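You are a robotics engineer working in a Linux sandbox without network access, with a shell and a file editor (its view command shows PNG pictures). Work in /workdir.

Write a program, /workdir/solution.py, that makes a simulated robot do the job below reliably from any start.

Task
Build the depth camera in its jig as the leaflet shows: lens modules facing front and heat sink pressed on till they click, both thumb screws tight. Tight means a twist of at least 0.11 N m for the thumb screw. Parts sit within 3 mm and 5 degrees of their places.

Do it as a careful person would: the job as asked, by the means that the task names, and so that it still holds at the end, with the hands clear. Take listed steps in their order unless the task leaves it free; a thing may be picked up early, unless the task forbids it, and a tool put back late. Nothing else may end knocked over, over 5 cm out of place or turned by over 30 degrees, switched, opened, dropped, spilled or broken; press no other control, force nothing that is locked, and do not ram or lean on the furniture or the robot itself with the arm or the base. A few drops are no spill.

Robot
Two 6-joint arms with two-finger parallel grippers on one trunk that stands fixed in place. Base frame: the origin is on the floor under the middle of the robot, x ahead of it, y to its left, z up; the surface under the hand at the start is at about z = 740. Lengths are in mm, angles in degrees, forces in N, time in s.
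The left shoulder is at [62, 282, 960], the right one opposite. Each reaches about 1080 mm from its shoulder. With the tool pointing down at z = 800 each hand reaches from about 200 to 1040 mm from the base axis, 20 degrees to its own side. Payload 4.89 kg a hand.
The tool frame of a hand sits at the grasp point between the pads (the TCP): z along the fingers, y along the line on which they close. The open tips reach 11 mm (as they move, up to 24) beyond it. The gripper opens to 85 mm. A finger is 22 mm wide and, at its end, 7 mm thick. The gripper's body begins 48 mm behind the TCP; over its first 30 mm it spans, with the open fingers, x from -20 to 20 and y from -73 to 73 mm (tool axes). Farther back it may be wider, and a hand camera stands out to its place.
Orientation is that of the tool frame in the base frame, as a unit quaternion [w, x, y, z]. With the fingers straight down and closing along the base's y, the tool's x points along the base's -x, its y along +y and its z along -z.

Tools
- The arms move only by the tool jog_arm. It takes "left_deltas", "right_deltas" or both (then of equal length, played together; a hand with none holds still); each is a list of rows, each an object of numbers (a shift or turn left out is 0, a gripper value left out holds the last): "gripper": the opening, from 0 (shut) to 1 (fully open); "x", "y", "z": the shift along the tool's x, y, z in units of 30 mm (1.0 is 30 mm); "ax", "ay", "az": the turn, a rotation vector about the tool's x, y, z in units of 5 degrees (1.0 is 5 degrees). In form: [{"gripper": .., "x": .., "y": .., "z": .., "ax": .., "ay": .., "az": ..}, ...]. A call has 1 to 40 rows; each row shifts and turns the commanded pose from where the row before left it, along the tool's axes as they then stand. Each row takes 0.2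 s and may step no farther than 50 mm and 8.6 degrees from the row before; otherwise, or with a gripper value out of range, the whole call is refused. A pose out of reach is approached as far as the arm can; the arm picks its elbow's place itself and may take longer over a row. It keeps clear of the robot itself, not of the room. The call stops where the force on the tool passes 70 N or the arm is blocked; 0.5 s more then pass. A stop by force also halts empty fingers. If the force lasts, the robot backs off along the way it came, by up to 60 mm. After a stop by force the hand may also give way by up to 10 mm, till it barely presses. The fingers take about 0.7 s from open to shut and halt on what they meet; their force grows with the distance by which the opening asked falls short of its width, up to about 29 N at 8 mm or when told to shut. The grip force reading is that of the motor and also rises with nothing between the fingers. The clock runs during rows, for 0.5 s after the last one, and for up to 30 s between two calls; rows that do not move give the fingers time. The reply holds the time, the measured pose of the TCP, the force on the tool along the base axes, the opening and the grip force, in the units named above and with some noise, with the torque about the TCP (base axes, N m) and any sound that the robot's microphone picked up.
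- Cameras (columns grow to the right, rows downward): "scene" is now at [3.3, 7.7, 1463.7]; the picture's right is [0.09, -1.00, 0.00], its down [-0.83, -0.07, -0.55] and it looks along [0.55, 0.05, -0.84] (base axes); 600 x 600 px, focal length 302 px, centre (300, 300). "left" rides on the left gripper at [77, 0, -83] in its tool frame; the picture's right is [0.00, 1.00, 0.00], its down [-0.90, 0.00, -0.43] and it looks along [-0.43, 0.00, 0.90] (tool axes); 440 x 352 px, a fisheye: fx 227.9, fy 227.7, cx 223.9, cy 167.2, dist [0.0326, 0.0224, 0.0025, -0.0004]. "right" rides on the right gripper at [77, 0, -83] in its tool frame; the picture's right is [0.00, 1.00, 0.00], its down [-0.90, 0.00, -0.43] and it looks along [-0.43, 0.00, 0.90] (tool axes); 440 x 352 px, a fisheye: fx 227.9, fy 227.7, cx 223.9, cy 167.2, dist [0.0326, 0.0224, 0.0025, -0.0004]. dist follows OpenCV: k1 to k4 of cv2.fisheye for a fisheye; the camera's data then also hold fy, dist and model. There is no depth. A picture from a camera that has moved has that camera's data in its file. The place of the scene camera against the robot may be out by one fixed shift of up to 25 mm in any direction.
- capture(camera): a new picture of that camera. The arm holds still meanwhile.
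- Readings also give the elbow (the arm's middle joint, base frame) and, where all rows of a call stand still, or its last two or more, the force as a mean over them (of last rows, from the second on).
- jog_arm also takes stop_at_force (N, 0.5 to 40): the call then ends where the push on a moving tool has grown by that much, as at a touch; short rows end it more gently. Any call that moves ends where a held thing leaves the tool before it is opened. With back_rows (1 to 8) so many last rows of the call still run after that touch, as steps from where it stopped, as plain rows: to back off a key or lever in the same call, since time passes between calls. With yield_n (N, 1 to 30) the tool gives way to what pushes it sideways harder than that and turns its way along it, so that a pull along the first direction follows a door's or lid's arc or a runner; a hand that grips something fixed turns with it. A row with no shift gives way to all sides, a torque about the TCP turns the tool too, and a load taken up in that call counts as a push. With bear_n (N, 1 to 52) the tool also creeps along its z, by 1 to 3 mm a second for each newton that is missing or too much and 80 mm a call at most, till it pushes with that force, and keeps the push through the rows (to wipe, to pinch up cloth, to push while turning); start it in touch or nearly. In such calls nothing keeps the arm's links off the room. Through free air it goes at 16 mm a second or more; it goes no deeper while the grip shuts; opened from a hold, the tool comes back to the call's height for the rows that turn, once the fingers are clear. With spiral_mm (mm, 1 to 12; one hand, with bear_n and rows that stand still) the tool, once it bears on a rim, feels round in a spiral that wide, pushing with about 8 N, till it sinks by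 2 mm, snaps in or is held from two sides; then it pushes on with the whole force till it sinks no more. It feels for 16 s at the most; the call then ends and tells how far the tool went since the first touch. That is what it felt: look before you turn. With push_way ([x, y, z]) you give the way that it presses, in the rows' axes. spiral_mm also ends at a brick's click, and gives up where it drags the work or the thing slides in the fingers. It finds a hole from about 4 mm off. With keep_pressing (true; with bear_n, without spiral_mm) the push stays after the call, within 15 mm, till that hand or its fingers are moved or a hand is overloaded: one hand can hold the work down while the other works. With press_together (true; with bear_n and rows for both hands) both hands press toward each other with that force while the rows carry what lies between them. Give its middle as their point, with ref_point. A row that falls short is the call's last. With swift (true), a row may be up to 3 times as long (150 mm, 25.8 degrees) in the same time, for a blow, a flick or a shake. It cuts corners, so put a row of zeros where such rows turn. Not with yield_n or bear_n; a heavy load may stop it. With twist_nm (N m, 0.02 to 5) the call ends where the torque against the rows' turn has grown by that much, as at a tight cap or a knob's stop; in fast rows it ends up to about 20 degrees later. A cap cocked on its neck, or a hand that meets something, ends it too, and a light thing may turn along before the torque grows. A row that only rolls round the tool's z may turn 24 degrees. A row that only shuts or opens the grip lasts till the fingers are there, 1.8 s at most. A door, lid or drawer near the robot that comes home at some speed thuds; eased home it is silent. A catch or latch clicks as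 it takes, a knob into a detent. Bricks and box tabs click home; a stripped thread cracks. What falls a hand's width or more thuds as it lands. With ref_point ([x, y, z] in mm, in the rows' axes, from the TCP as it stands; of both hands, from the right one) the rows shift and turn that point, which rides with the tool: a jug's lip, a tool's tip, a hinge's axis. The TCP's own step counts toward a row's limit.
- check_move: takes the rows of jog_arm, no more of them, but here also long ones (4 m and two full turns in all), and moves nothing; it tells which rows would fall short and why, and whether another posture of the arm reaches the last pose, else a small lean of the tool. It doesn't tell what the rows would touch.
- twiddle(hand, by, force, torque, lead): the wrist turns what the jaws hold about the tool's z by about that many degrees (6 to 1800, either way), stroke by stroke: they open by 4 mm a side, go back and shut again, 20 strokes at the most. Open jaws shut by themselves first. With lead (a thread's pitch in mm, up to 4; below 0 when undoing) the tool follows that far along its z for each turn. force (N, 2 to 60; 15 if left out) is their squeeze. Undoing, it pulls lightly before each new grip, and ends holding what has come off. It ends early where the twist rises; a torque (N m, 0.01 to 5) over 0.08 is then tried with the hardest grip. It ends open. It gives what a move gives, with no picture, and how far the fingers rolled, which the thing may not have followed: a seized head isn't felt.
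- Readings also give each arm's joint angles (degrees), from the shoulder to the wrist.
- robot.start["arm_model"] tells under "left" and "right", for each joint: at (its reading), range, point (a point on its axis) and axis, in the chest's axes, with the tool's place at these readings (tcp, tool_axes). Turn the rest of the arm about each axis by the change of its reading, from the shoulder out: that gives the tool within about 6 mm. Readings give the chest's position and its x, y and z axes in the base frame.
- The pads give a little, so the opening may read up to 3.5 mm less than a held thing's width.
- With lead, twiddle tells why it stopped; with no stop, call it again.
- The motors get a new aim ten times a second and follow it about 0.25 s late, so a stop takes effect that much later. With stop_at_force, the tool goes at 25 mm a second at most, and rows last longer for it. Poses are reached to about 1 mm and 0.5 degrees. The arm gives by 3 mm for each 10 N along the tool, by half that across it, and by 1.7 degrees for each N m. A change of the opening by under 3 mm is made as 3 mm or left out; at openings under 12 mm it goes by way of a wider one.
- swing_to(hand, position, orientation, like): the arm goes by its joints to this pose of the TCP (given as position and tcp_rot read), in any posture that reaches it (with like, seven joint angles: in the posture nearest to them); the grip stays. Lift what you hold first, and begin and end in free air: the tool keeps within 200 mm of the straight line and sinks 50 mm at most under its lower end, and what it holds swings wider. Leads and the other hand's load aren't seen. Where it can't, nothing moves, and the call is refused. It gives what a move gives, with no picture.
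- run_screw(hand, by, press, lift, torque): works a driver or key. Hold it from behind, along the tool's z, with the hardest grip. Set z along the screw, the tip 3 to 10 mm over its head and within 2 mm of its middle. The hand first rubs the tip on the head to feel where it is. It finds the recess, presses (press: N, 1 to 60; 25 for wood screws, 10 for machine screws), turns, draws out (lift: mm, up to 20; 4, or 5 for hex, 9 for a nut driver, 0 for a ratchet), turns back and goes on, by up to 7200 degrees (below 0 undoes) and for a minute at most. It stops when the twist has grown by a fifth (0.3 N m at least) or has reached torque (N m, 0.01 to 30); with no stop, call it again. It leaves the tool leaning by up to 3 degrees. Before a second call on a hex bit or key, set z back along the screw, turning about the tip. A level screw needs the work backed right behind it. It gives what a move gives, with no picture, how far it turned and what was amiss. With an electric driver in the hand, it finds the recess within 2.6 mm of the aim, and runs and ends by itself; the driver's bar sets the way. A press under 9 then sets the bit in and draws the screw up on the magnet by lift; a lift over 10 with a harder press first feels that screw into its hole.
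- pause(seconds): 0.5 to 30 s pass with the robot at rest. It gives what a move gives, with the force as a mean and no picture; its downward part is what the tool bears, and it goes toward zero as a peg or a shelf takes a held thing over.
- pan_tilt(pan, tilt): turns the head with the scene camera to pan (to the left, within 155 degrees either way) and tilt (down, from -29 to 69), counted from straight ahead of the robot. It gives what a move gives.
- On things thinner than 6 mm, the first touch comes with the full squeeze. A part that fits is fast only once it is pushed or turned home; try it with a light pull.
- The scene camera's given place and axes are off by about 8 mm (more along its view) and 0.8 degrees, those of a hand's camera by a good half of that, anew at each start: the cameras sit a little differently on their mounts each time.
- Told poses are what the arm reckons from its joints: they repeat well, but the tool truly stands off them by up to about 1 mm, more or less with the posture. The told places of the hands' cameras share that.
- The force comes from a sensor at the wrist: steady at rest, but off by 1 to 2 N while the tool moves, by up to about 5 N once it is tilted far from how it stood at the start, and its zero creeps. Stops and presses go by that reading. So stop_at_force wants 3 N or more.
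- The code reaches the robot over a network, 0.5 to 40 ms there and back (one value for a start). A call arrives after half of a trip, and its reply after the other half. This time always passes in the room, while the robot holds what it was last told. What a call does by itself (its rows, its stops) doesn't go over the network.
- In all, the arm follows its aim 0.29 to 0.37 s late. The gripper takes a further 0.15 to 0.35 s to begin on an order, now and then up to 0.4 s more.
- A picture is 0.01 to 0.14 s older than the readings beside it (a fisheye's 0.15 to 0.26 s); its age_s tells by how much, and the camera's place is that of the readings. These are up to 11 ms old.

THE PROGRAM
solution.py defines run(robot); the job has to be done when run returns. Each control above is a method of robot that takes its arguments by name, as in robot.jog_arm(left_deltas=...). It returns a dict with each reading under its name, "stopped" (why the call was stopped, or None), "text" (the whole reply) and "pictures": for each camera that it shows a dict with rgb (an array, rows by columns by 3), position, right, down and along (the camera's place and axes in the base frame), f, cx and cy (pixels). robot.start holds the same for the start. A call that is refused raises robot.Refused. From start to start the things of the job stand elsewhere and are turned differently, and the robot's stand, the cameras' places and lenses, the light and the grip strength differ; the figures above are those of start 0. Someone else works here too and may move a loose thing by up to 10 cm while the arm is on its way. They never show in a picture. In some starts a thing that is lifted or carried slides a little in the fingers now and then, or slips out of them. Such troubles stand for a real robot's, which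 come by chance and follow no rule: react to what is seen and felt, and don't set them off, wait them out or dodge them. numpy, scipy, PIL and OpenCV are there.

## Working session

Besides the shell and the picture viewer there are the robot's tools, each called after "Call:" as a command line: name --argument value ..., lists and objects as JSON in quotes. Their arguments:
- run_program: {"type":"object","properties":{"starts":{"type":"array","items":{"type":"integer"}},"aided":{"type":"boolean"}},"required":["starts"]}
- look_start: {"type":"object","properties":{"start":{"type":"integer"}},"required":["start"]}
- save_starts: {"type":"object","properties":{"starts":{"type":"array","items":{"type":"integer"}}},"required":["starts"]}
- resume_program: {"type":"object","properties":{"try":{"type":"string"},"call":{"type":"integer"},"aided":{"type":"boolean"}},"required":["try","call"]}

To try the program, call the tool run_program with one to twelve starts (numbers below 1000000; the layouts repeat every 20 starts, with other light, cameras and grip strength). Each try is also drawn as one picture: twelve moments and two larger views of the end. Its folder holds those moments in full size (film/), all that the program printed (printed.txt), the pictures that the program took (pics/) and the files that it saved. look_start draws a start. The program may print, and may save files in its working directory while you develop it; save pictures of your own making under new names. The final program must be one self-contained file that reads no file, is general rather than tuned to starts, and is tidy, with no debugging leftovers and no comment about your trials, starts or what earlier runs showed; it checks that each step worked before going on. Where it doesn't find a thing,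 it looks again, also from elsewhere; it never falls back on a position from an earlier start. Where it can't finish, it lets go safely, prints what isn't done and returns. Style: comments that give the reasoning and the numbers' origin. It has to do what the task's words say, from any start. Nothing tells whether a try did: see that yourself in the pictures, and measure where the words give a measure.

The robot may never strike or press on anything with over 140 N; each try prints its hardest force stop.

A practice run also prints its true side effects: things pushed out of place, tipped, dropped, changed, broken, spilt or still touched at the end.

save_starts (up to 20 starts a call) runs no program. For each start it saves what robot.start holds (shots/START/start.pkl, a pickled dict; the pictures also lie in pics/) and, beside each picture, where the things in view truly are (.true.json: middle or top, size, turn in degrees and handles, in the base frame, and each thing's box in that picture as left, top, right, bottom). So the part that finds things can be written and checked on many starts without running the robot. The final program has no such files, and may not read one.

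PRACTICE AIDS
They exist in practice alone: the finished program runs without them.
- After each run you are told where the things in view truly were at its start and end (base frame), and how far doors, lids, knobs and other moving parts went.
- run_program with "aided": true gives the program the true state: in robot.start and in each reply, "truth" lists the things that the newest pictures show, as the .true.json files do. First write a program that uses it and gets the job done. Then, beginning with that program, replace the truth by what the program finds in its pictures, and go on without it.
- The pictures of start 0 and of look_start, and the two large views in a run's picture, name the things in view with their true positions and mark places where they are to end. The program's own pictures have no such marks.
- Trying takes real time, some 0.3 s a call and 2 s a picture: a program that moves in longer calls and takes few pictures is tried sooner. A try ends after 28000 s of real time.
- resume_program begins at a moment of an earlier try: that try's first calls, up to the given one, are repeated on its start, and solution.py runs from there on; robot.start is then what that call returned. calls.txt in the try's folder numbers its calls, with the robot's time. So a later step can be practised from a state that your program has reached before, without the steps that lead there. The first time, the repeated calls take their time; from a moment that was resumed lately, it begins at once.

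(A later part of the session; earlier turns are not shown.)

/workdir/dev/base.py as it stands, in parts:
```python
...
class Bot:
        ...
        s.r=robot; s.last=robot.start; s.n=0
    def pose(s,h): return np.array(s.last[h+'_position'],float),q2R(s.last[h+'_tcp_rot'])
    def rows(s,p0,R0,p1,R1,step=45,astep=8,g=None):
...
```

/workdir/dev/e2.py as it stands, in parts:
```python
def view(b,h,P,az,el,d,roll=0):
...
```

View /workdir/v/a.png

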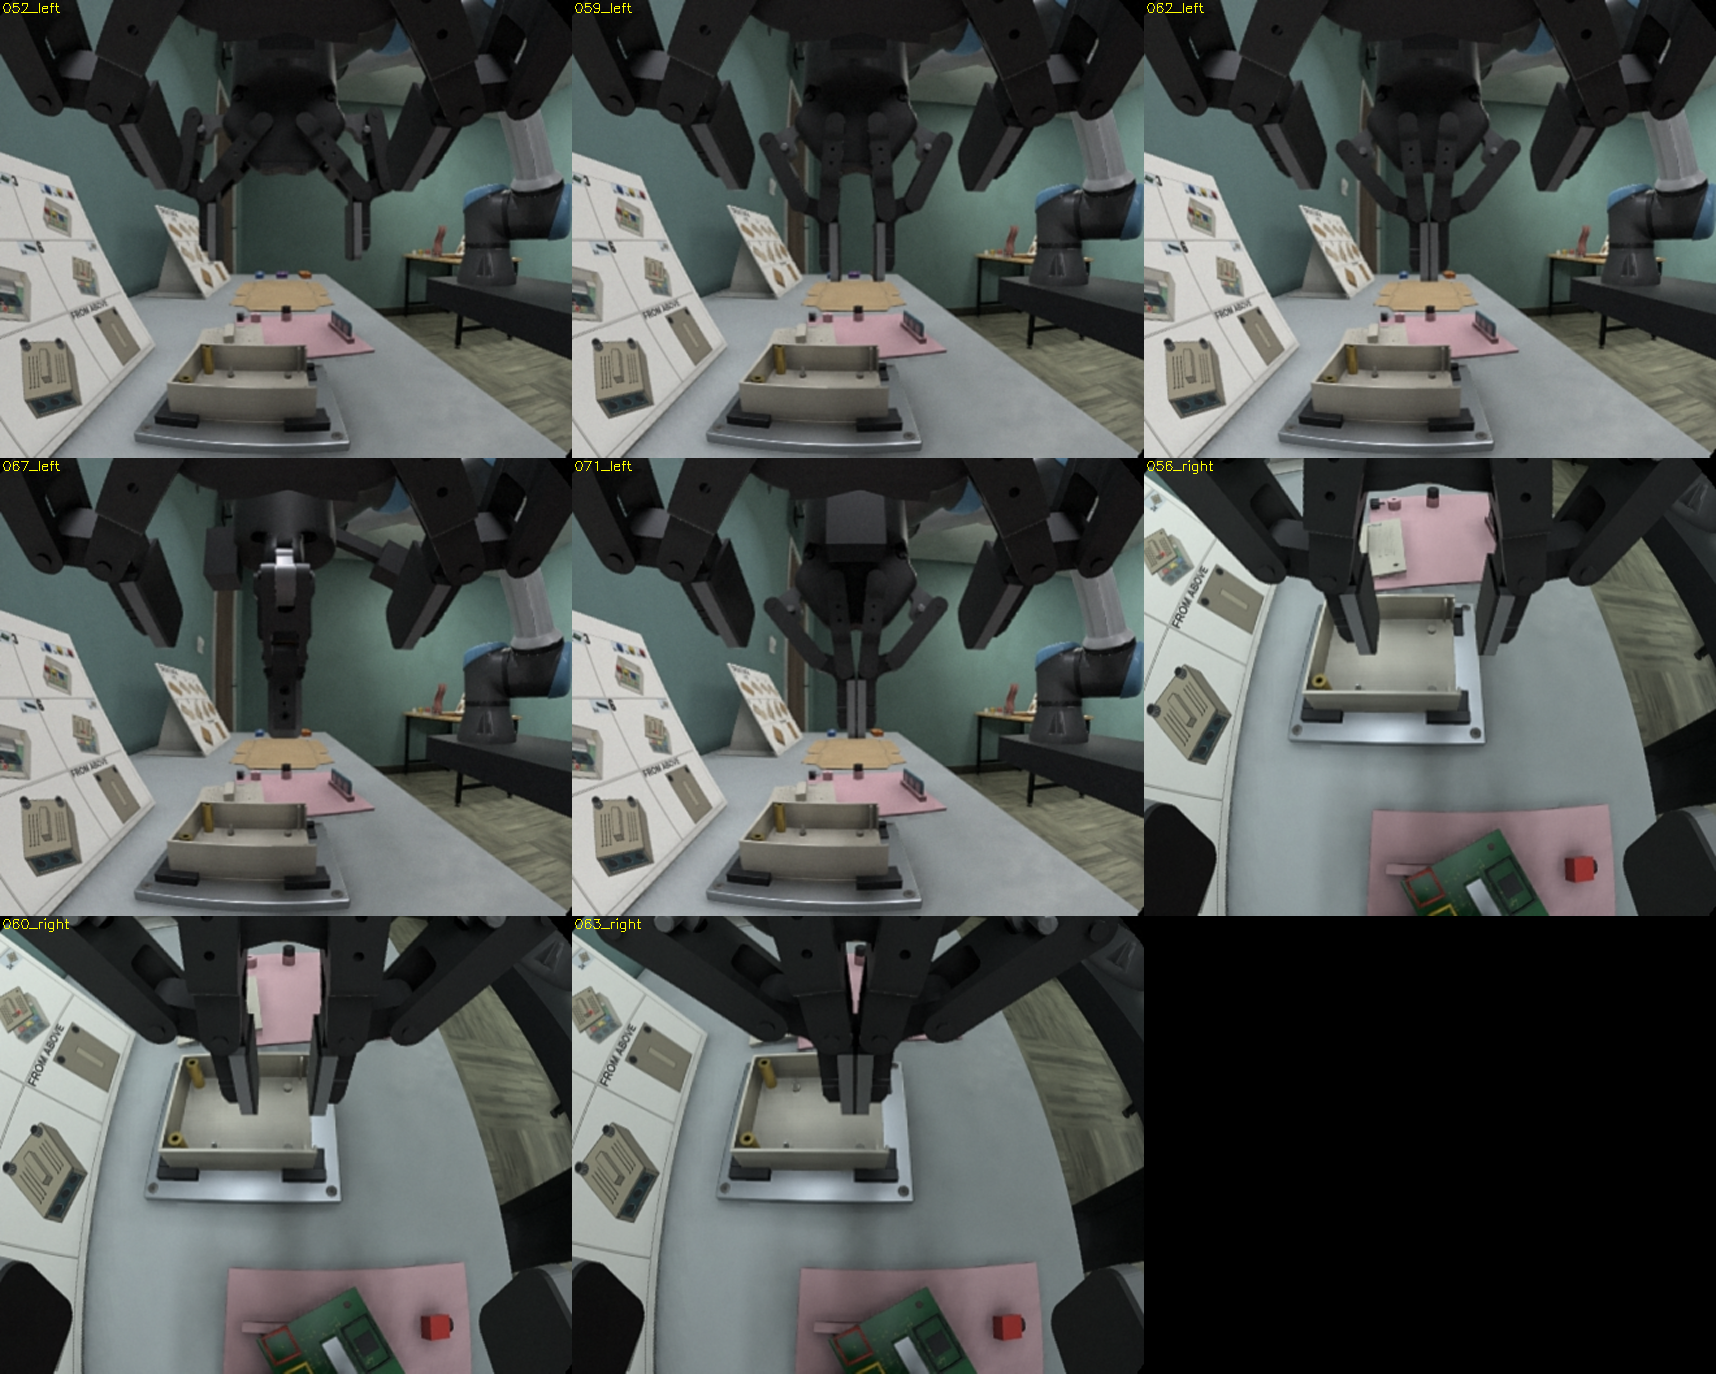

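```bash
cd /workdir; mkdir -p src; cat > src/a_geom.py <<'E'
import numpy as np
import cv2
from scipy.spatial.transform import Rotation

# ---------------------------------------------------------------------------
# Poses are 4 x 4 matrices in mm; angles are in degrees.
# ---------------------------------------------------------------------------
UP = np.array([0.0, 0.0, 1.0])


def unit(v):
    v = np.asarray(v, float)
    return v / np.maximum(np.linalg.norm(v, axis=-1, keepdims=True), 1e-12)


def pose(position=(0, 0, 0), axes=None):
    T = np.eye(4)
    T[:3, 3] = position
    if axes is not None:
        T[:3, :3] = axes
    return T


def shift(x=0.0, y=0.0, z=0.0):
    return pose((x, y, z))


def turn(x=0.0, y=0.0, z=0.0):
    """The pose that turns by the rotation vector (x, y, z)."""
    return pose(axes=cv2.Rodrigues(np.radians([x, y, z], dtype=float))[0])


def motion(six):
    """The pose of three shifts and a rotation vector."""
    return shift(*six[:3]) @ turn(*six[3:])


def inv(T):
    return pose(-T[:3, :3].T @ T[:3, 3], T[:3, :3].T)


def apply(T, points):
    return np.asarray(points, float) @ T[:3, :3].T + T[:3, 3]


def rotvec(T):
    return Rotation.from_matrix(T[:3, :3]).as_rotvec(degrees=True)


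def apart(A, B):
    """The distance and the angle between two poses."""
    return np.linalg.norm(A[:3, 3] - B[:3, 3]), np.linalg.norm(rotvec(inv(A) @ B))


def angle(a, b):
    return np.degrees(np.arccos(np.clip(unit(a) @ unit(b), -1, 1)))


def heading(v):
    return np.degrees(np.arctan2(v[1], v[0]))


def wrap(a):
    return (a + 180) % 360 - 180


def level(bearing):
    """The horizontal unit vector of that heading."""
    return np.array([np.cos(np.radians(bearing)), np.sin(np.radians(bearing)), 0.0])


def frame(position, z, y):
    """The pose whose z axis is z and whose y axis is as near to y as can be."""
    z = unit(z)
    x = unit(np.cross(y, z))
    return pose(position, np.stack([x, np.cross(z, x), z], 1))
E
cat > dev/core0.py <<'E'
import sys,json,glob
sys.path.insert(0,'/workdir')
exec(open('/workdir/src/a_geom.py').read())
class Cam:
    def __init__(s,pic):
        s.rgb=pic['rgb']; s.f=np.array([pic['f'],pic.get('fy',pic['f'])]); s.c=np.array([pic['cx'],pic['cy']]); s.k=pic.get('dist')
        s.told=frame(pic['position'],pic['along'],pic['down']); s.T=s.told.copy()
        s.img=s.rgb.astype(np.float32)
    def pix(s,Q):
        if s.k is None: return Q[...,:2]/Q[...,2:]*s.f+s.c
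        r=np.maximum(np.hypot(Q[...,0],Q[...,1]),1e-9); t=np.arctan2(r,Q[...,2]); t2=t*t; k=s.k
        d=t*(1+t2*(k[0]+t2*(k[1]+t2*(k[2]+t2*k[3]))))
        return Q[...,:2]*(d/r)[...,None]*s.f+s.c
    def project(s,P): return s.pix(apply(inv(s.T),P))
    def ray(s,uv):
        m=(np.array(uv,float)-s.c)/s.f; d=np.linalg.norm(m,axis=-1); t=d.copy(); k=s.k
        for i in range(8):
            t2=t*t; t=d/(1+t2*(k[0]+t2*(k[1]+t2*(k[2]+t2*k[3]))))
        v=np.concatenate([m*(np.sin(t)/np.maximum(d,1e-9))[...,None],np.cos(t)[...,None]],-1)
        return v@s.T[:3,:3].T
def load(f):
    p=json.load(open(f[:-4]+'.json')); p['rgb']=cv2.imread(f)[...,::-1].copy(); c=Cam(p); c.name=f.split('/')[-1][:-4]; c.hand=c.name.split('_')[1]; return c
def samp(img,uv):
    sh=uv.shape[:-1]; u=uv.reshape(-1,uv.shape[-2],2).astype(np.float32)
    return cv2.remap(img,u[...,0],u[...,1],cv2.INTER_CUBIC,borderMode=cv2.BORDER_REPLICATE).reshape(*sh,-1)
def rect(c,T,x0,x1,y0,y1,s=8,grid=10,gam=.7):
    x,y=np.meshgrid(np.arange(x0,x1,1/s),np.arange(y1,y0,-1/s))
    im=samp(c.rgb,c.project(apply(T,np.stack([x,y,0*x],-1))))[...,::-1]
    im=(255*(im/255.)**gam).astype(np.uint8).copy()
    if grid:
        o=im.copy()
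        for g in range(int(np.ceil(x0/grid))*grid,int(x1)+1,grid):
            u=int(round((g-x0)*s)); cv2.line(o,(u,0),(u,9999),(255,255,0),1); cv2.putText(im,str(g),(u+2,10),0,.35,(0,255,255),1); cv2.putText(o,str(g),(u+2,10),0,.35,(0,255,255),1)
        for g in range(int(np.ceil(y0/grid))*grid,int(y1)+1,grid):
            v=int(round((y1-g)*s)); cv2.line(o,(0,v),(9999,v),(255,255,0),1); cv2.putText(im,str(g),(2,v-2),0,.35,(0,255,255),1); cv2.putText(o,str(g),(2,v-2),0,.35,(0,255,255),1)
        im=cv2.addWeighted(im,.7,o,.3,0)
    return im
def tile(ims,cols):
    H=max(i.shape[0] for i in ims);W=max(i.shape[1] for i in ims)
    M=np.zeros((H*((len(ims)+cols-1)//cols),W*cols,3),np.uint8)
    for k,i in enumerate(ims): M[k//cols*H:k//cols*H+i.shape[0],k%cols*W:k%cols*W+i.shape[1]]=i
    return M
E
cat > dev/m1.py <<'E'
exec(open('dev/core0.py').read())
from scipy.optimize import least_squares
P='runs/004_start19/pics/'
# hand-picked points in the 2x, turned montage (tile offsets removed below)
names=['002','004','006','009','011','013','017','019']
off=[(0,0),(880,0),(0,704),(880,704)]*2
obs={
'postL':[(322,223),(1211,233),(336,955),(1367,920),(581,268),(1500,387),(381,919),(1177,971)],
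'postR':[(547,226),(1421,234),(533,956),(1503,1070),(578,477),(1270,520),(245,1067),(1174,1180)],
'restL':[(351,461),(1219,484),(326,1187),(1185,1064),(358,298),(1333,286),None,None],
'restR':[(513,461),(1408,484),(539,1186),(1258,1212),(311,441),(1194,345),None,None],
'jigFL':[(278,532),(1123,576),(201,1289),(1088,1048),None,None,None,None],
'jigFR':[(586,536),(1503,577),(664,1292),(1215,1356),(201,514),(1101,330),None,None],
'pinL':[(350,307),(1232,318),(351,1035),(1320,988),(504,303),(1423,375),None,None],
'pinR':[(518,305),(1400,318),(519,1035),(1415,1117),(484,466),(1257,457),None,None],
}
obs['postL'][6],obs['postR'][6]=obs['postR'][6],obs['postL'][6]
obs['postL'][7],obs['postR'][7]=obs['postR'][7],obs['postL'][7]
obs['restR'][6]=(562,1066);obs['restL'][6]=(486,1213);obs['restR'][7]=(1396,1003);obs['restL'][7]=(1441,1146)
obs['jigFR'][6]=(658,1050);obs['jigFL'][6]=(526,1356);obs['jigFL'][7]=(1551,1222)
cams=[load(P+n+'_right.png') for n in names]
K=list(obs)
def uv(k,i):
    o=obs[k][i]; return np.array([439-((o[0]-off[i][0]+.5)/2-.5),351-((o[1]-off[i][1]+.5)/2-.5)])
def res(x):
    r=[]
    for i,c in enumerate(cams):
        c.T=c.told@motion(x[:6])
        for j,k in enumerate(K):
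            if obs[k][i]: r+=list(c.project(x[6+3*j:9+3*j])-uv(k,i))
    return np.r_[r,x[:3]/10,x[3:6]]
x=np.r_[np.zeros(6),np.tile([595,-70,770.],len(K))]
s=least_squares(res,x,loss='soft_l1'); print(s.x[:6].round(2),np.std(s.fun))
C=shift(595,-70,750)@turn(z=-90)
for j,k in enumerate(K): print(k,apply(inv(C),s.x[6+3*j:9+3*j]).round(1))
res(s.x)
cv2.imwrite('v/a.png',tile([rect(cams[0],C@shift(z=36),-60,60,-70,70,7),rect(cams[1],C@shift(z=36),-60,60,-70,70,7)],2))
E
python3 dev/m1.py
```

```text
[  1.52  -3.24 -13.03  -0.29   0.     0.47] 0.66052600697258
postL [-43.4  53.4  36.5]
postR [45.1 52.2 36.2]
restL [-37.6 -43.9   3.3]
restR [ 35.8 -44.8   3.4]
jigFL [-77.5 -82.6  -3.5]
jigFR [ 74.4 -84.9  -2.9]
pinL [-36.   24.5  13.9]
pinR [36.8 23.6 13.7]
```

View /workdir/v/a.png

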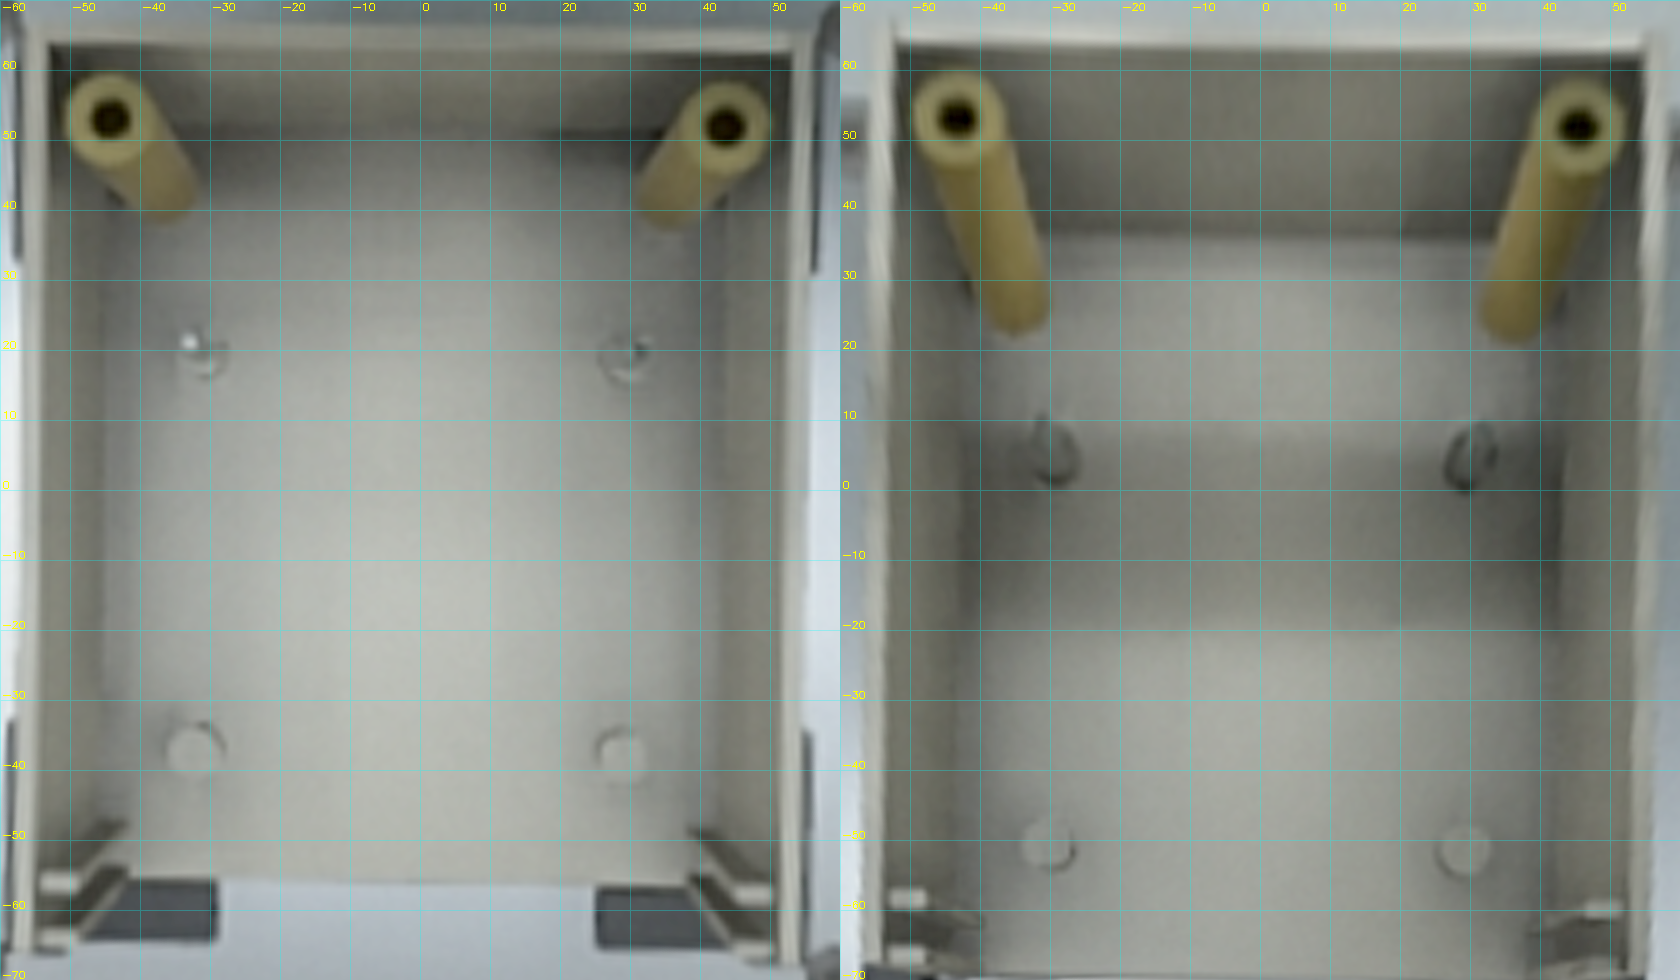

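```bash
cd /workdir; cat > src/b_shape.py <<'E'


# ---------------------------------------------------------------------------
# Shapes: the edges that a camera can see of a thing, and the solids that hide them.
# ---------------------------------------------------------------------------
class Shape:
    """Points along edges (with their directions), plus boxes and rods that block the view."""

    def __init__(self, spacing=2.0):
        self.spacing = spacing
        self.points, self.tangents = np.zeros((0, 3)), np.zeros((0, 3))
        self.boxes, self.rods = [], []

    def count(self, length):
        return max(1, int(round(length / self.spacing)))

    def add(self, points, tangents):
        self.points = np.vstack([self.points, points])
        self.tangents = np.vstack([self.tangents, np.broadcast_to(tangents, points.shape)])

    def line(self, a, b):
        a, b = np.array(a, float), np.array(b, float)
        length = np.linalg.norm(b - a)
        margin = min(1.0 / length, 0.4)    # corners blur into each other: keep 1 mm off them
        n = self.count(length)
        t = margin + (1 - 2 * margin) * (np.arange(n) + 0.5) / n
        self.add(a + t[:, None] * (b - a), (b - a) / length)

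    def loop(self, corners):
        for a, b in zip(corners, corners[1:] + corners[:1]):
            self.line(a, b)

    def rectangle(self, x0, x1, y0, y1, z):
        self.loop([(x0, y0, z), (x1, y0, z), (x1, y1, z), (x0, y1, z)])

    def circle(self, centre, radius, axis=2):
        n = max(10, self.count(2 * np.pi * radius))
        t = 2 * np.pi * np.arange(n)[:, None] / n
        u, v = np.eye(3)[(axis + 1) % 3], np.eye(3)[(axis + 2) % 3]
        self.add(centre + radius * (np.cos(t) * u + np.sin(t) * v), np.cos(t) * v - np.sin(t) * u)

    def box(self, x0, x1, y0, y1, z0, z1, edges="top sides foot"):
        (x0, x1), (y0, y1) = sorted((x0, x1)), sorted((y0, y1))
        self.boxes.append([(x0, y0, z0), (x1, y1, z1)])
        if "top" in edges:
            self.rectangle(x0, x1, y0, y1, z1)
        if "foot" in edges:
            self.rectangle(x0, x1, y0, y1, z0)
        if "sides" in edges:
            for x in (x0, x1):
                for y in (y0, y1):
                    self.line((x, y, z0), (x, y, z1))

    def rod(self, start, length, radius, axis=2, edges="top sides foot"):
        start = np.array(start, float)
        n = self.count(length) if "sides" in edges else 0
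        self.rods.append((start, length, radius, axis, n))
        if "foot" in edges:
            self.circle(start, radius, axis)
        if "top" in edges:
            self.circle(start + length * np.eye(3)[axis], radius, axis)

    def edges(self, eye):
        """All edge points and directions, with the outlines of the rods as seen from eye."""
        points, tangents = [self.points], [self.tangents]
        for start, length, radius, axis, n in self.rods:
            along = np.eye(3)[axis]
            to_eye = (eye - start) * (1 - along)
            c = min(radius / max(np.linalg.norm(to_eye), 1e-6), 1.0)
            spine = start + along * (1 + (length - 2) * (np.arange(n)[:, None] + 0.5) / max(n, 1))
            for side in (-1, 1):
                out = c * unit(to_eye) + side * np.sqrt(1 - c * c) * np.cross(along, unit(to_eye))
                points.append(spine + radius * out)
                tangents.append(np.tile(along, (n, 1)))
        return np.vstack(points), np.vstack(tangents)

    def hides(self, points, eye, grow=-0.05):
        """Which of the points lie behind the solids, each grown by that much, as seen from eye."""
        d = eye - points
        d = np.where(np.abs(d) < 1e-9, 1e-9, d)
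        hidden = np.zeros(len(points), bool)
        if self.boxes:
            b = np.array(self.boxes, float)
            t0 = (b[:, 0, None] - grow - points) / d
            t1 = (b[:, 1, None] + grow - points) / d
            enter, leave = np.minimum(t0, t1).max(2), np.maximum(t0, t1).min(2)
            hidden |= ((enter < leave) & (leave > 0) & (enter < 1)).any(0)
        for start, length, radius, axis, _ in self.rods:
            across = [i for i in range(3) if i != axis]
            p, q = (points - start)[:, across], d[:, across]
            a, b = (q * q).sum(1), (p * q).sum(1)
            square = b * b - a * ((p * p).sum(1) - (radius + grow) ** 2)
            root = np.sqrt(np.maximum(square, 0))
            t0 = (start[axis] - grow - points[:, axis]) / d[:, axis]
            t1 = (start[axis] + length + grow - points[:, axis]) / d[:, axis]
            enter = np.maximum((-b - root) / a, np.minimum(t0, t1))
            leave = np.minimum((root - b) / a, np.maximum(t0, t1))
            hidden |= (square > 0) & (enter < leave) & (leave > 0) & (enter < 1)
        return hidden
E
cat >> dev/core0.py <<'E'
exec(open('/workdir/src/b_shape.py').read())
from scipy.optimize import least_squares
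from scipy.ndimage import gaussian_filter1d
CAMT=frame([77,0,-83],[-.43,0,.903],[-.903,0,-.43])
def tipz(gap): return 11-44+np.sqrt(57.5**2-(37-(85-gap)/2)**2)
def gripper(gap):
    s=Shape(); t=tipz(gap)
    for k in(-1,1):
        s.box(-11,11,k*gap/2,k*(gap/2+7),t-38,t,'')
        s.box(-8,8,k*gap/2,k*(gap/2+13),t-38,t-4,'')
        s.box(-19,19,k*(gap/2),k*(gap/2+32),t-60,t-36,'')
    s.box(-30,30,-80,80,-140,t-60,'')
    return s
def match(c,shape,T,reach,gap=85,extra=()):
    eye=apply(inv(T),c.T[:3,3]); P,D=shape.edges(eye)
    ok=~shape.hides(P,eye)
    Tt=c.T@inv(CAMT)
    ok&=~gripper(gap).hides(apply(inv(Tt)@T,P),CAMT[:3,3],1.5)
    for s2,T2 in extra: ok&=~s2.hides(apply(inv(T2)@T,P),apply(inv(T2),c.T[:3,3]))
    uv=c.project(apply(T,P)); d=c.project(apply(T,P+.5*D))-uv
    ok&=(uv>4).all(1)&(uv<[435,347]).all(1)&(np.linalg.norm(d,axis=1)>.15)
    idx=np.nonzero(ok)[0]; uv=uv[ok]; t=unit(d[ok]); n=np.stack([-t[:,1],t[:,0]],1)
    if not len(idx): return idx,uv,n,np.zeros(0)
    s=np.arange(-reach-1.5,reach+1.51,.25)
    prof=sum(samp(c.img,uv[:,None]+s[:,None]*n[:,None]+k*t[:,None]) for k in(-1.2,0,1.2))/3
    g=np.linalg.norm(gaussian_filter1d(prof,2,axis=1,order=1)*4,axis=2)
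    pk=(g[:,1:-1]>=g[:,:-2])&(g[:,1:-1]>g[:,2:])&(np.abs(s[1:-1])<=reach)
    sc=pk*np.minimum(g[:,1:-1],25)*np.exp(-.5*(s[1:-1]/(reach*.6))**2)
    j=sc.argmax(1)+1; r=np.arange(len(j)); a,b,e=g[r,j-1],g[r,j],g[r,j+1]
    off=s[j]+.25*.5*(a-e)/np.minimum(a-2*b+e,-1e-6)
    w=np.clip((b-3)/12,0,1)*(sc.max(1)>0)
    off=np.where(w>0,off,0)
    return idx,uv+off[:,None]*n,n,w
def overlay(c,shape,T,sc=4,gap=85,pad=8,reach=1.5):
    idx,uv,n,w=match(c,shape,T,reach,gap); P=shape.edges(apply(inv(T),c.T[:3,3]))[0][idx]; q=c.project(apply(T,P))
    lo=np.maximum(q.min(0).astype(int)-pad,0); hi=q.max(0).astype(int)+pad
    im=cv2.resize((255*(c.rgb[lo[1]:hi[1],lo[0]:hi[0],::-1]/255.)**.7).astype(np.uint8),None,fx=sc,fy=sc,interpolation=cv2.INTER_CUBIC)
    for p,ww in zip(q,w): cv2.circle(im,tuple(((p-lo+.5)*sc*16-8).astype(int)),12,(0,255,0) if ww>.3 else (0,0,255),-1,cv2.LINE_AA,4)
    return im[::-1,::-1]
class Fixed(Shape):
    counts=None
    def count(s,L):
        if not hasattr(s,'i'): s.i=0
        if s.i>=len(Fixed.counts): Fixed.counts.append(Shape.count(s,L))
        s.i+=1; return Fixed.counts[s.i-1]
def measure(build,par,free,cams,T0,mount,fitmount=False,reaches=(4,3,2,1.5,1.5,1.2),posedof=range(6),slack=(.15,.05),gap=85):
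    """fit pose, geometry, mount and small per-view errors"""
    Fixed.counts=[]; build(Fixed,par); nf=len(free); pm=np.zeros(6); pm[list(posedof)]=1
    x=np.r_[np.zeros(6),mount,[par[k] for k in free],np.zeros(6*len(cams))]; x0=x.copy()
    def state(x):
        p=dict(par); p.update(zip(free,x[12:12+nf]))
        for i,c in enumerate(cams): c.T=c.told@motion(x[6:12] if fitmount else mount)@motion(x[12+nf+6*i:18+nf+6*i])
        return build(Fixed,p),T0@motion(x[:6]*pm)
    for it,reach in enumerate(reaches):
        sh,T=state(x); M=[match(c,sh,T,reach,gap) for c in cams]
        def res(x):
            sh,T=state(x); r=[]
            for c,(idx,uv,n,w) in zip(cams,M):
                P=sh.edges(apply(inv(T),c.T[:3,3]))[0][idx]
                r.append(((c.project(apply(T,P))-uv)*n).sum(1))
            return np.concatenate(r)
        W=np.concatenate([m[3] for m in M])
        pw=np.r_[[.01]*6,[.05]*3,[.5]*3,[3 if it<1 else .2]*nf,np.tile([1/slack[0]]*3+[1/slack[1]]*3,len(cams))]
        r0=res(x); J=np.stack([(res(x+1e-3*e)-r0)/1e-3 for e in np.eye(len(x))],1); dx=0*x
        for k in range(8):
            r=r0+J@dx; w=W/(1+(r/(reach*.25))**2)
            dx=-np.linalg.solve(J.T@(J*w[:,None])+np.diag(pw**2),J.T@(w*r0)+pw**2*(x-x0))
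        x=x+dx
    sh,T=state(x); r=res(x); cov=np.linalg.inv(J.T@(J*w[:,None])+np.diag(pw**2))
    print('pos',T[:3,3].round(2),'rot',rotvec(T).round(2),'mount',x[6:12].round(2),'med',np.median(np.abs(r[W>.3])).round(3),'n',(W>.3).sum())
    print({k:(round(float(v),2),round(float(s)*.4,2)) for k,v,s in zip(free,x[12:],np.sqrt(np.diag(cov))[12:])})
    return sh,T,x[6:12]
E
cat > dev/m2.py <<'E'
exec(open('dev/core0.py').read())
P='runs/004_start19/pics/'
cams=[load(P+n+'_right.png') for n in ['002','004','006','009','011','013','017','019']]
def build(S,p):
    s=S(2.5); g=type('o',(),p)
    W,L,H=g.W,g.L,g.H; wi=W-g.t; li=L-g.t
    s.box(-W,W,-L,L,0,g.fl,''); s.box(-W,W,li,L,0,H,'')
    s.loop([(-W,-L,H),(-W,L,H),(W,L,H),(W,-L,H),(wi,-L,H),(wi,li,H),(-wi,li,H),(-wi,-L,H)])
    s.line((-wi,-L,g.fl),(wi,-L,g.fl)); s.line((-25,-L,0),(25,-L,0))
    for k in(-1,1):
        s.box(k*wi,k*W,-L,L,0,H,'')
        s.line((k*W,-L,8),(k*W,-L,H)); s.line((k*W,L,8),(k*W,L,H))
        s.line((k*wi,-50,g.fl),(k*wi,li,g.fl))
        s.rod((k*g.px,g.py,g.fl),g.ph-g.fl,g.pr); s.circle((k*g.px,g.py,g.ph),g.pb)
        s.rod((k*g.rx,g.ry,g.fl),g.rh-g.fl,g.rr,edges='top foot')
        s.rod((k*g.nx,g.ny,g.fl),g.rh-g.fl,g.rr,edges='top foot')
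        s.rod((k*g.nx,g.ny,g.rh),g.nh-g.rh,g.nr,edges='sides')
        s.box(k*g.sx,k*wi,-L,g.s1,g.fl,g.sh,'top sides'); s.box(k*g.sx,k*wi,g.s2,g.s3,g.fl,g.sh,'top sides')
        s.circle((k*g.bx,g.by,g.jz),g.br); s.circle((k*g.bx,-g.by,g.jz),g.br)
        s.box(k*g.kx,k*W,g.k0,-L-.3,g.jz,g.kz,'top'); s.box(k*g.kx,k*W,-g.k0,L+.3,g.jz,g.kz,'top')
        s.box(k*(W+.3),k*g.k1,-L,g.ky,g.jz,g.kz,'top');s.box(k*(W+.3),k*g.k1,L,-g.ky,g.jz,g.kz,'top')
    s.line((-wi,li,g.fl),(wi,li,g.fl))
    s.box(-g.jx,g.jx,-g.jy,g.jy,-10,g.jz,'top')
    return s
par=dict(W=51.5,L=61,H=36,t=2.5,fl=2.5,px=41.5,py=49.5,ph=35,pr=6,pb=2.5,rx=34,ry=-41.5,rh=5.5,rr=4,nx=34,ny=22.5,nh=12,nr=2,sx=44,s1=-58.5,s2=-53.5,s3=-51,sh=33,bx=71,by=-78,jz=0,br=5,jx=79,jy=87,kx=29,k0=-71,kz=6,k1=61,ky=-35)
free=[k for k in par if k not in('W','L','H')]
sh,T,m=measure(build,par,free,cams,shift(595,-70,750)@turn(z=-90),np.array([1.5,-2,-1,-.3,0,.47]),True,reaches=(5,4,3,2,2,1.5,1.5))
cv2.imwrite('v/a.png',tile([overlay(c,sh,T,4) for c in cams[1:5:3]],2))
E
time python3 dev/m2.py
```

```text
pos [594.97 -69.89 749.16] rot [ 5.000e-02 -1.300e-01 -9.014e+01] mount [ 0.53 -2.36  2.31 -0.25  0.25 -0.23] med 0.188 n 7553
{'t': (2.81, 0.01), 'fl': (4.29, 0.04), 'px': (40.08, 0.02), 'py': (48.25, 0.02), 'ph': (36.22, 0.04), 'pr': (5.75, 0.01), 'pb': (2.6, 0.03), 'rx': (33.14, 0.04), 'ry': (-39.95, 0.04), 'rh': (4.56, 0.08), 'rr': (4.07, 0.02), 'nx': (33.12, 0.04), 'ny': (22.17, 0.04), 'nh': (12.0, 2.0), 'nr': (1.99, 0.06), 'sx': (43.69, 0.03), 's1': (-58.72, 0.03), 's2': (-53.45, 0.03), 's3': (-51.3, 0.03), 'sh': (33.84, 0.07), 'bx': (69.26, 0.04), 'by': (-76.26, 0.04), 'jz': (-0.3, 0.04), 'br': (4.9, 0.02), 'jx': (76.79, 0.02), 'jy': (83.55, 0.02), 'kx': (29.87, 0.05), 'k0': (-71.7, 0.03), 'kz': (2.22, 0.07), 'k1':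 (62.12, 0.03), 'ky': (-34.8, 0.06)}
real	0m7.233s
user	0m8.254s
sys	0m0.136s
```

View /workdir/v/a.png

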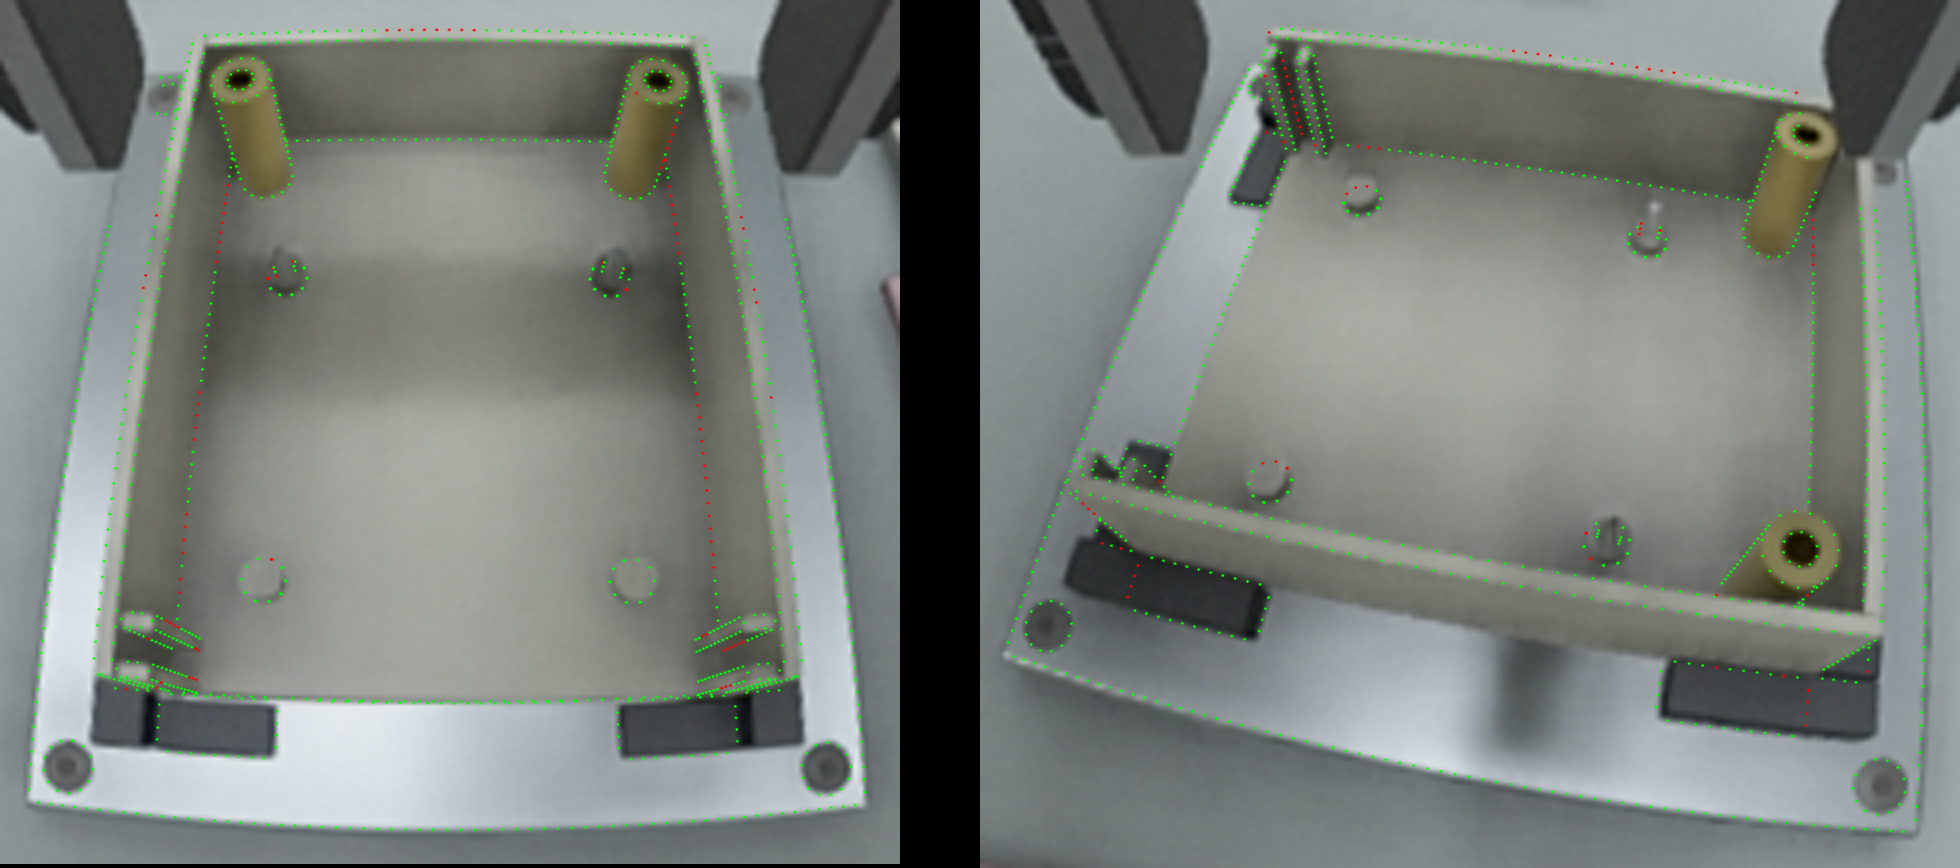

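```bash
cd /workdir; cat > dev/m3.py <<'E'
exec(open('dev/core0.py').read())
P='runs/004_start19/pics/'
cams=[load(P+n+'_left.png') for n in ['050','052','055','057','061','063']]
def build(S,p):
    s=S(2.); g=type('o',(),p)
    s.box(-g.W,g.W,-g.L,g.L,0,g.t,'top')
    return s
par=dict(W=42,L=41,t=1.6)
sh,T,m=measure(build,par,[],cams,shift(522,133,753)@turn(z=118),np.zeros(6),True,reaches=(14,10,6,4,3,2,2,1.5,1.5))
a=[rect(cams[0],T@shift(z=z),-45,45,-45,45,7) for z in(1.6,4,16)]
cams=[load(P+n+'_right.png') for n in ['023','025','028']]
par=dict(W=51.5,L=61,t=2.5)
m=np.array([ 0.53,-2.36,2.31,-0.25,0.25,-0.23])
sh,T,_=measure(build,par,[],cams,shift(642,-247,748)@turn(z=7),m,False,reaches=(14,10,6,4,3,2,2,1.5,1.5))
a+=[rect(cams[0],T@shift(z=2.5),-55,55,-65,65,5)]
a+=[rect(cams[1],T@shift(x=-51.5)@frame([0,0,0],[-1,0,0],[0,0,1]),-65,65,-20,30,5)]
cams=[load(P+n+'_right.png') for n in ['032']]
cams[0].T=cams[0].told@motion(m)
a+=[rect(cams[0],shift(463,-279,745)@turn(z=-82)@shift(y=-1.5)@turn(x=90),-55,55,-10,40,6)]
cv2.imwrite('v/a.png',tile(a,3))
E
time python3 dev/m3.py
```

```text
pos [522.31 132.2  752.88] rot [ -0.2  -0.2 118.1] mount [ 0.85  2.29  4.6   0.19  0.4  -0.26] med 0.163 n 990
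{}
pos [ 641.99 -247.69  747.89] rot [-0.4   5.26  6.94] mount [ 0.53 -2.36  2.31 -0.25  0.25 -0.23] med 0.145 n 630
{}
real	0m1.604s
user	0m2.098s
sys	0m0.151s
```

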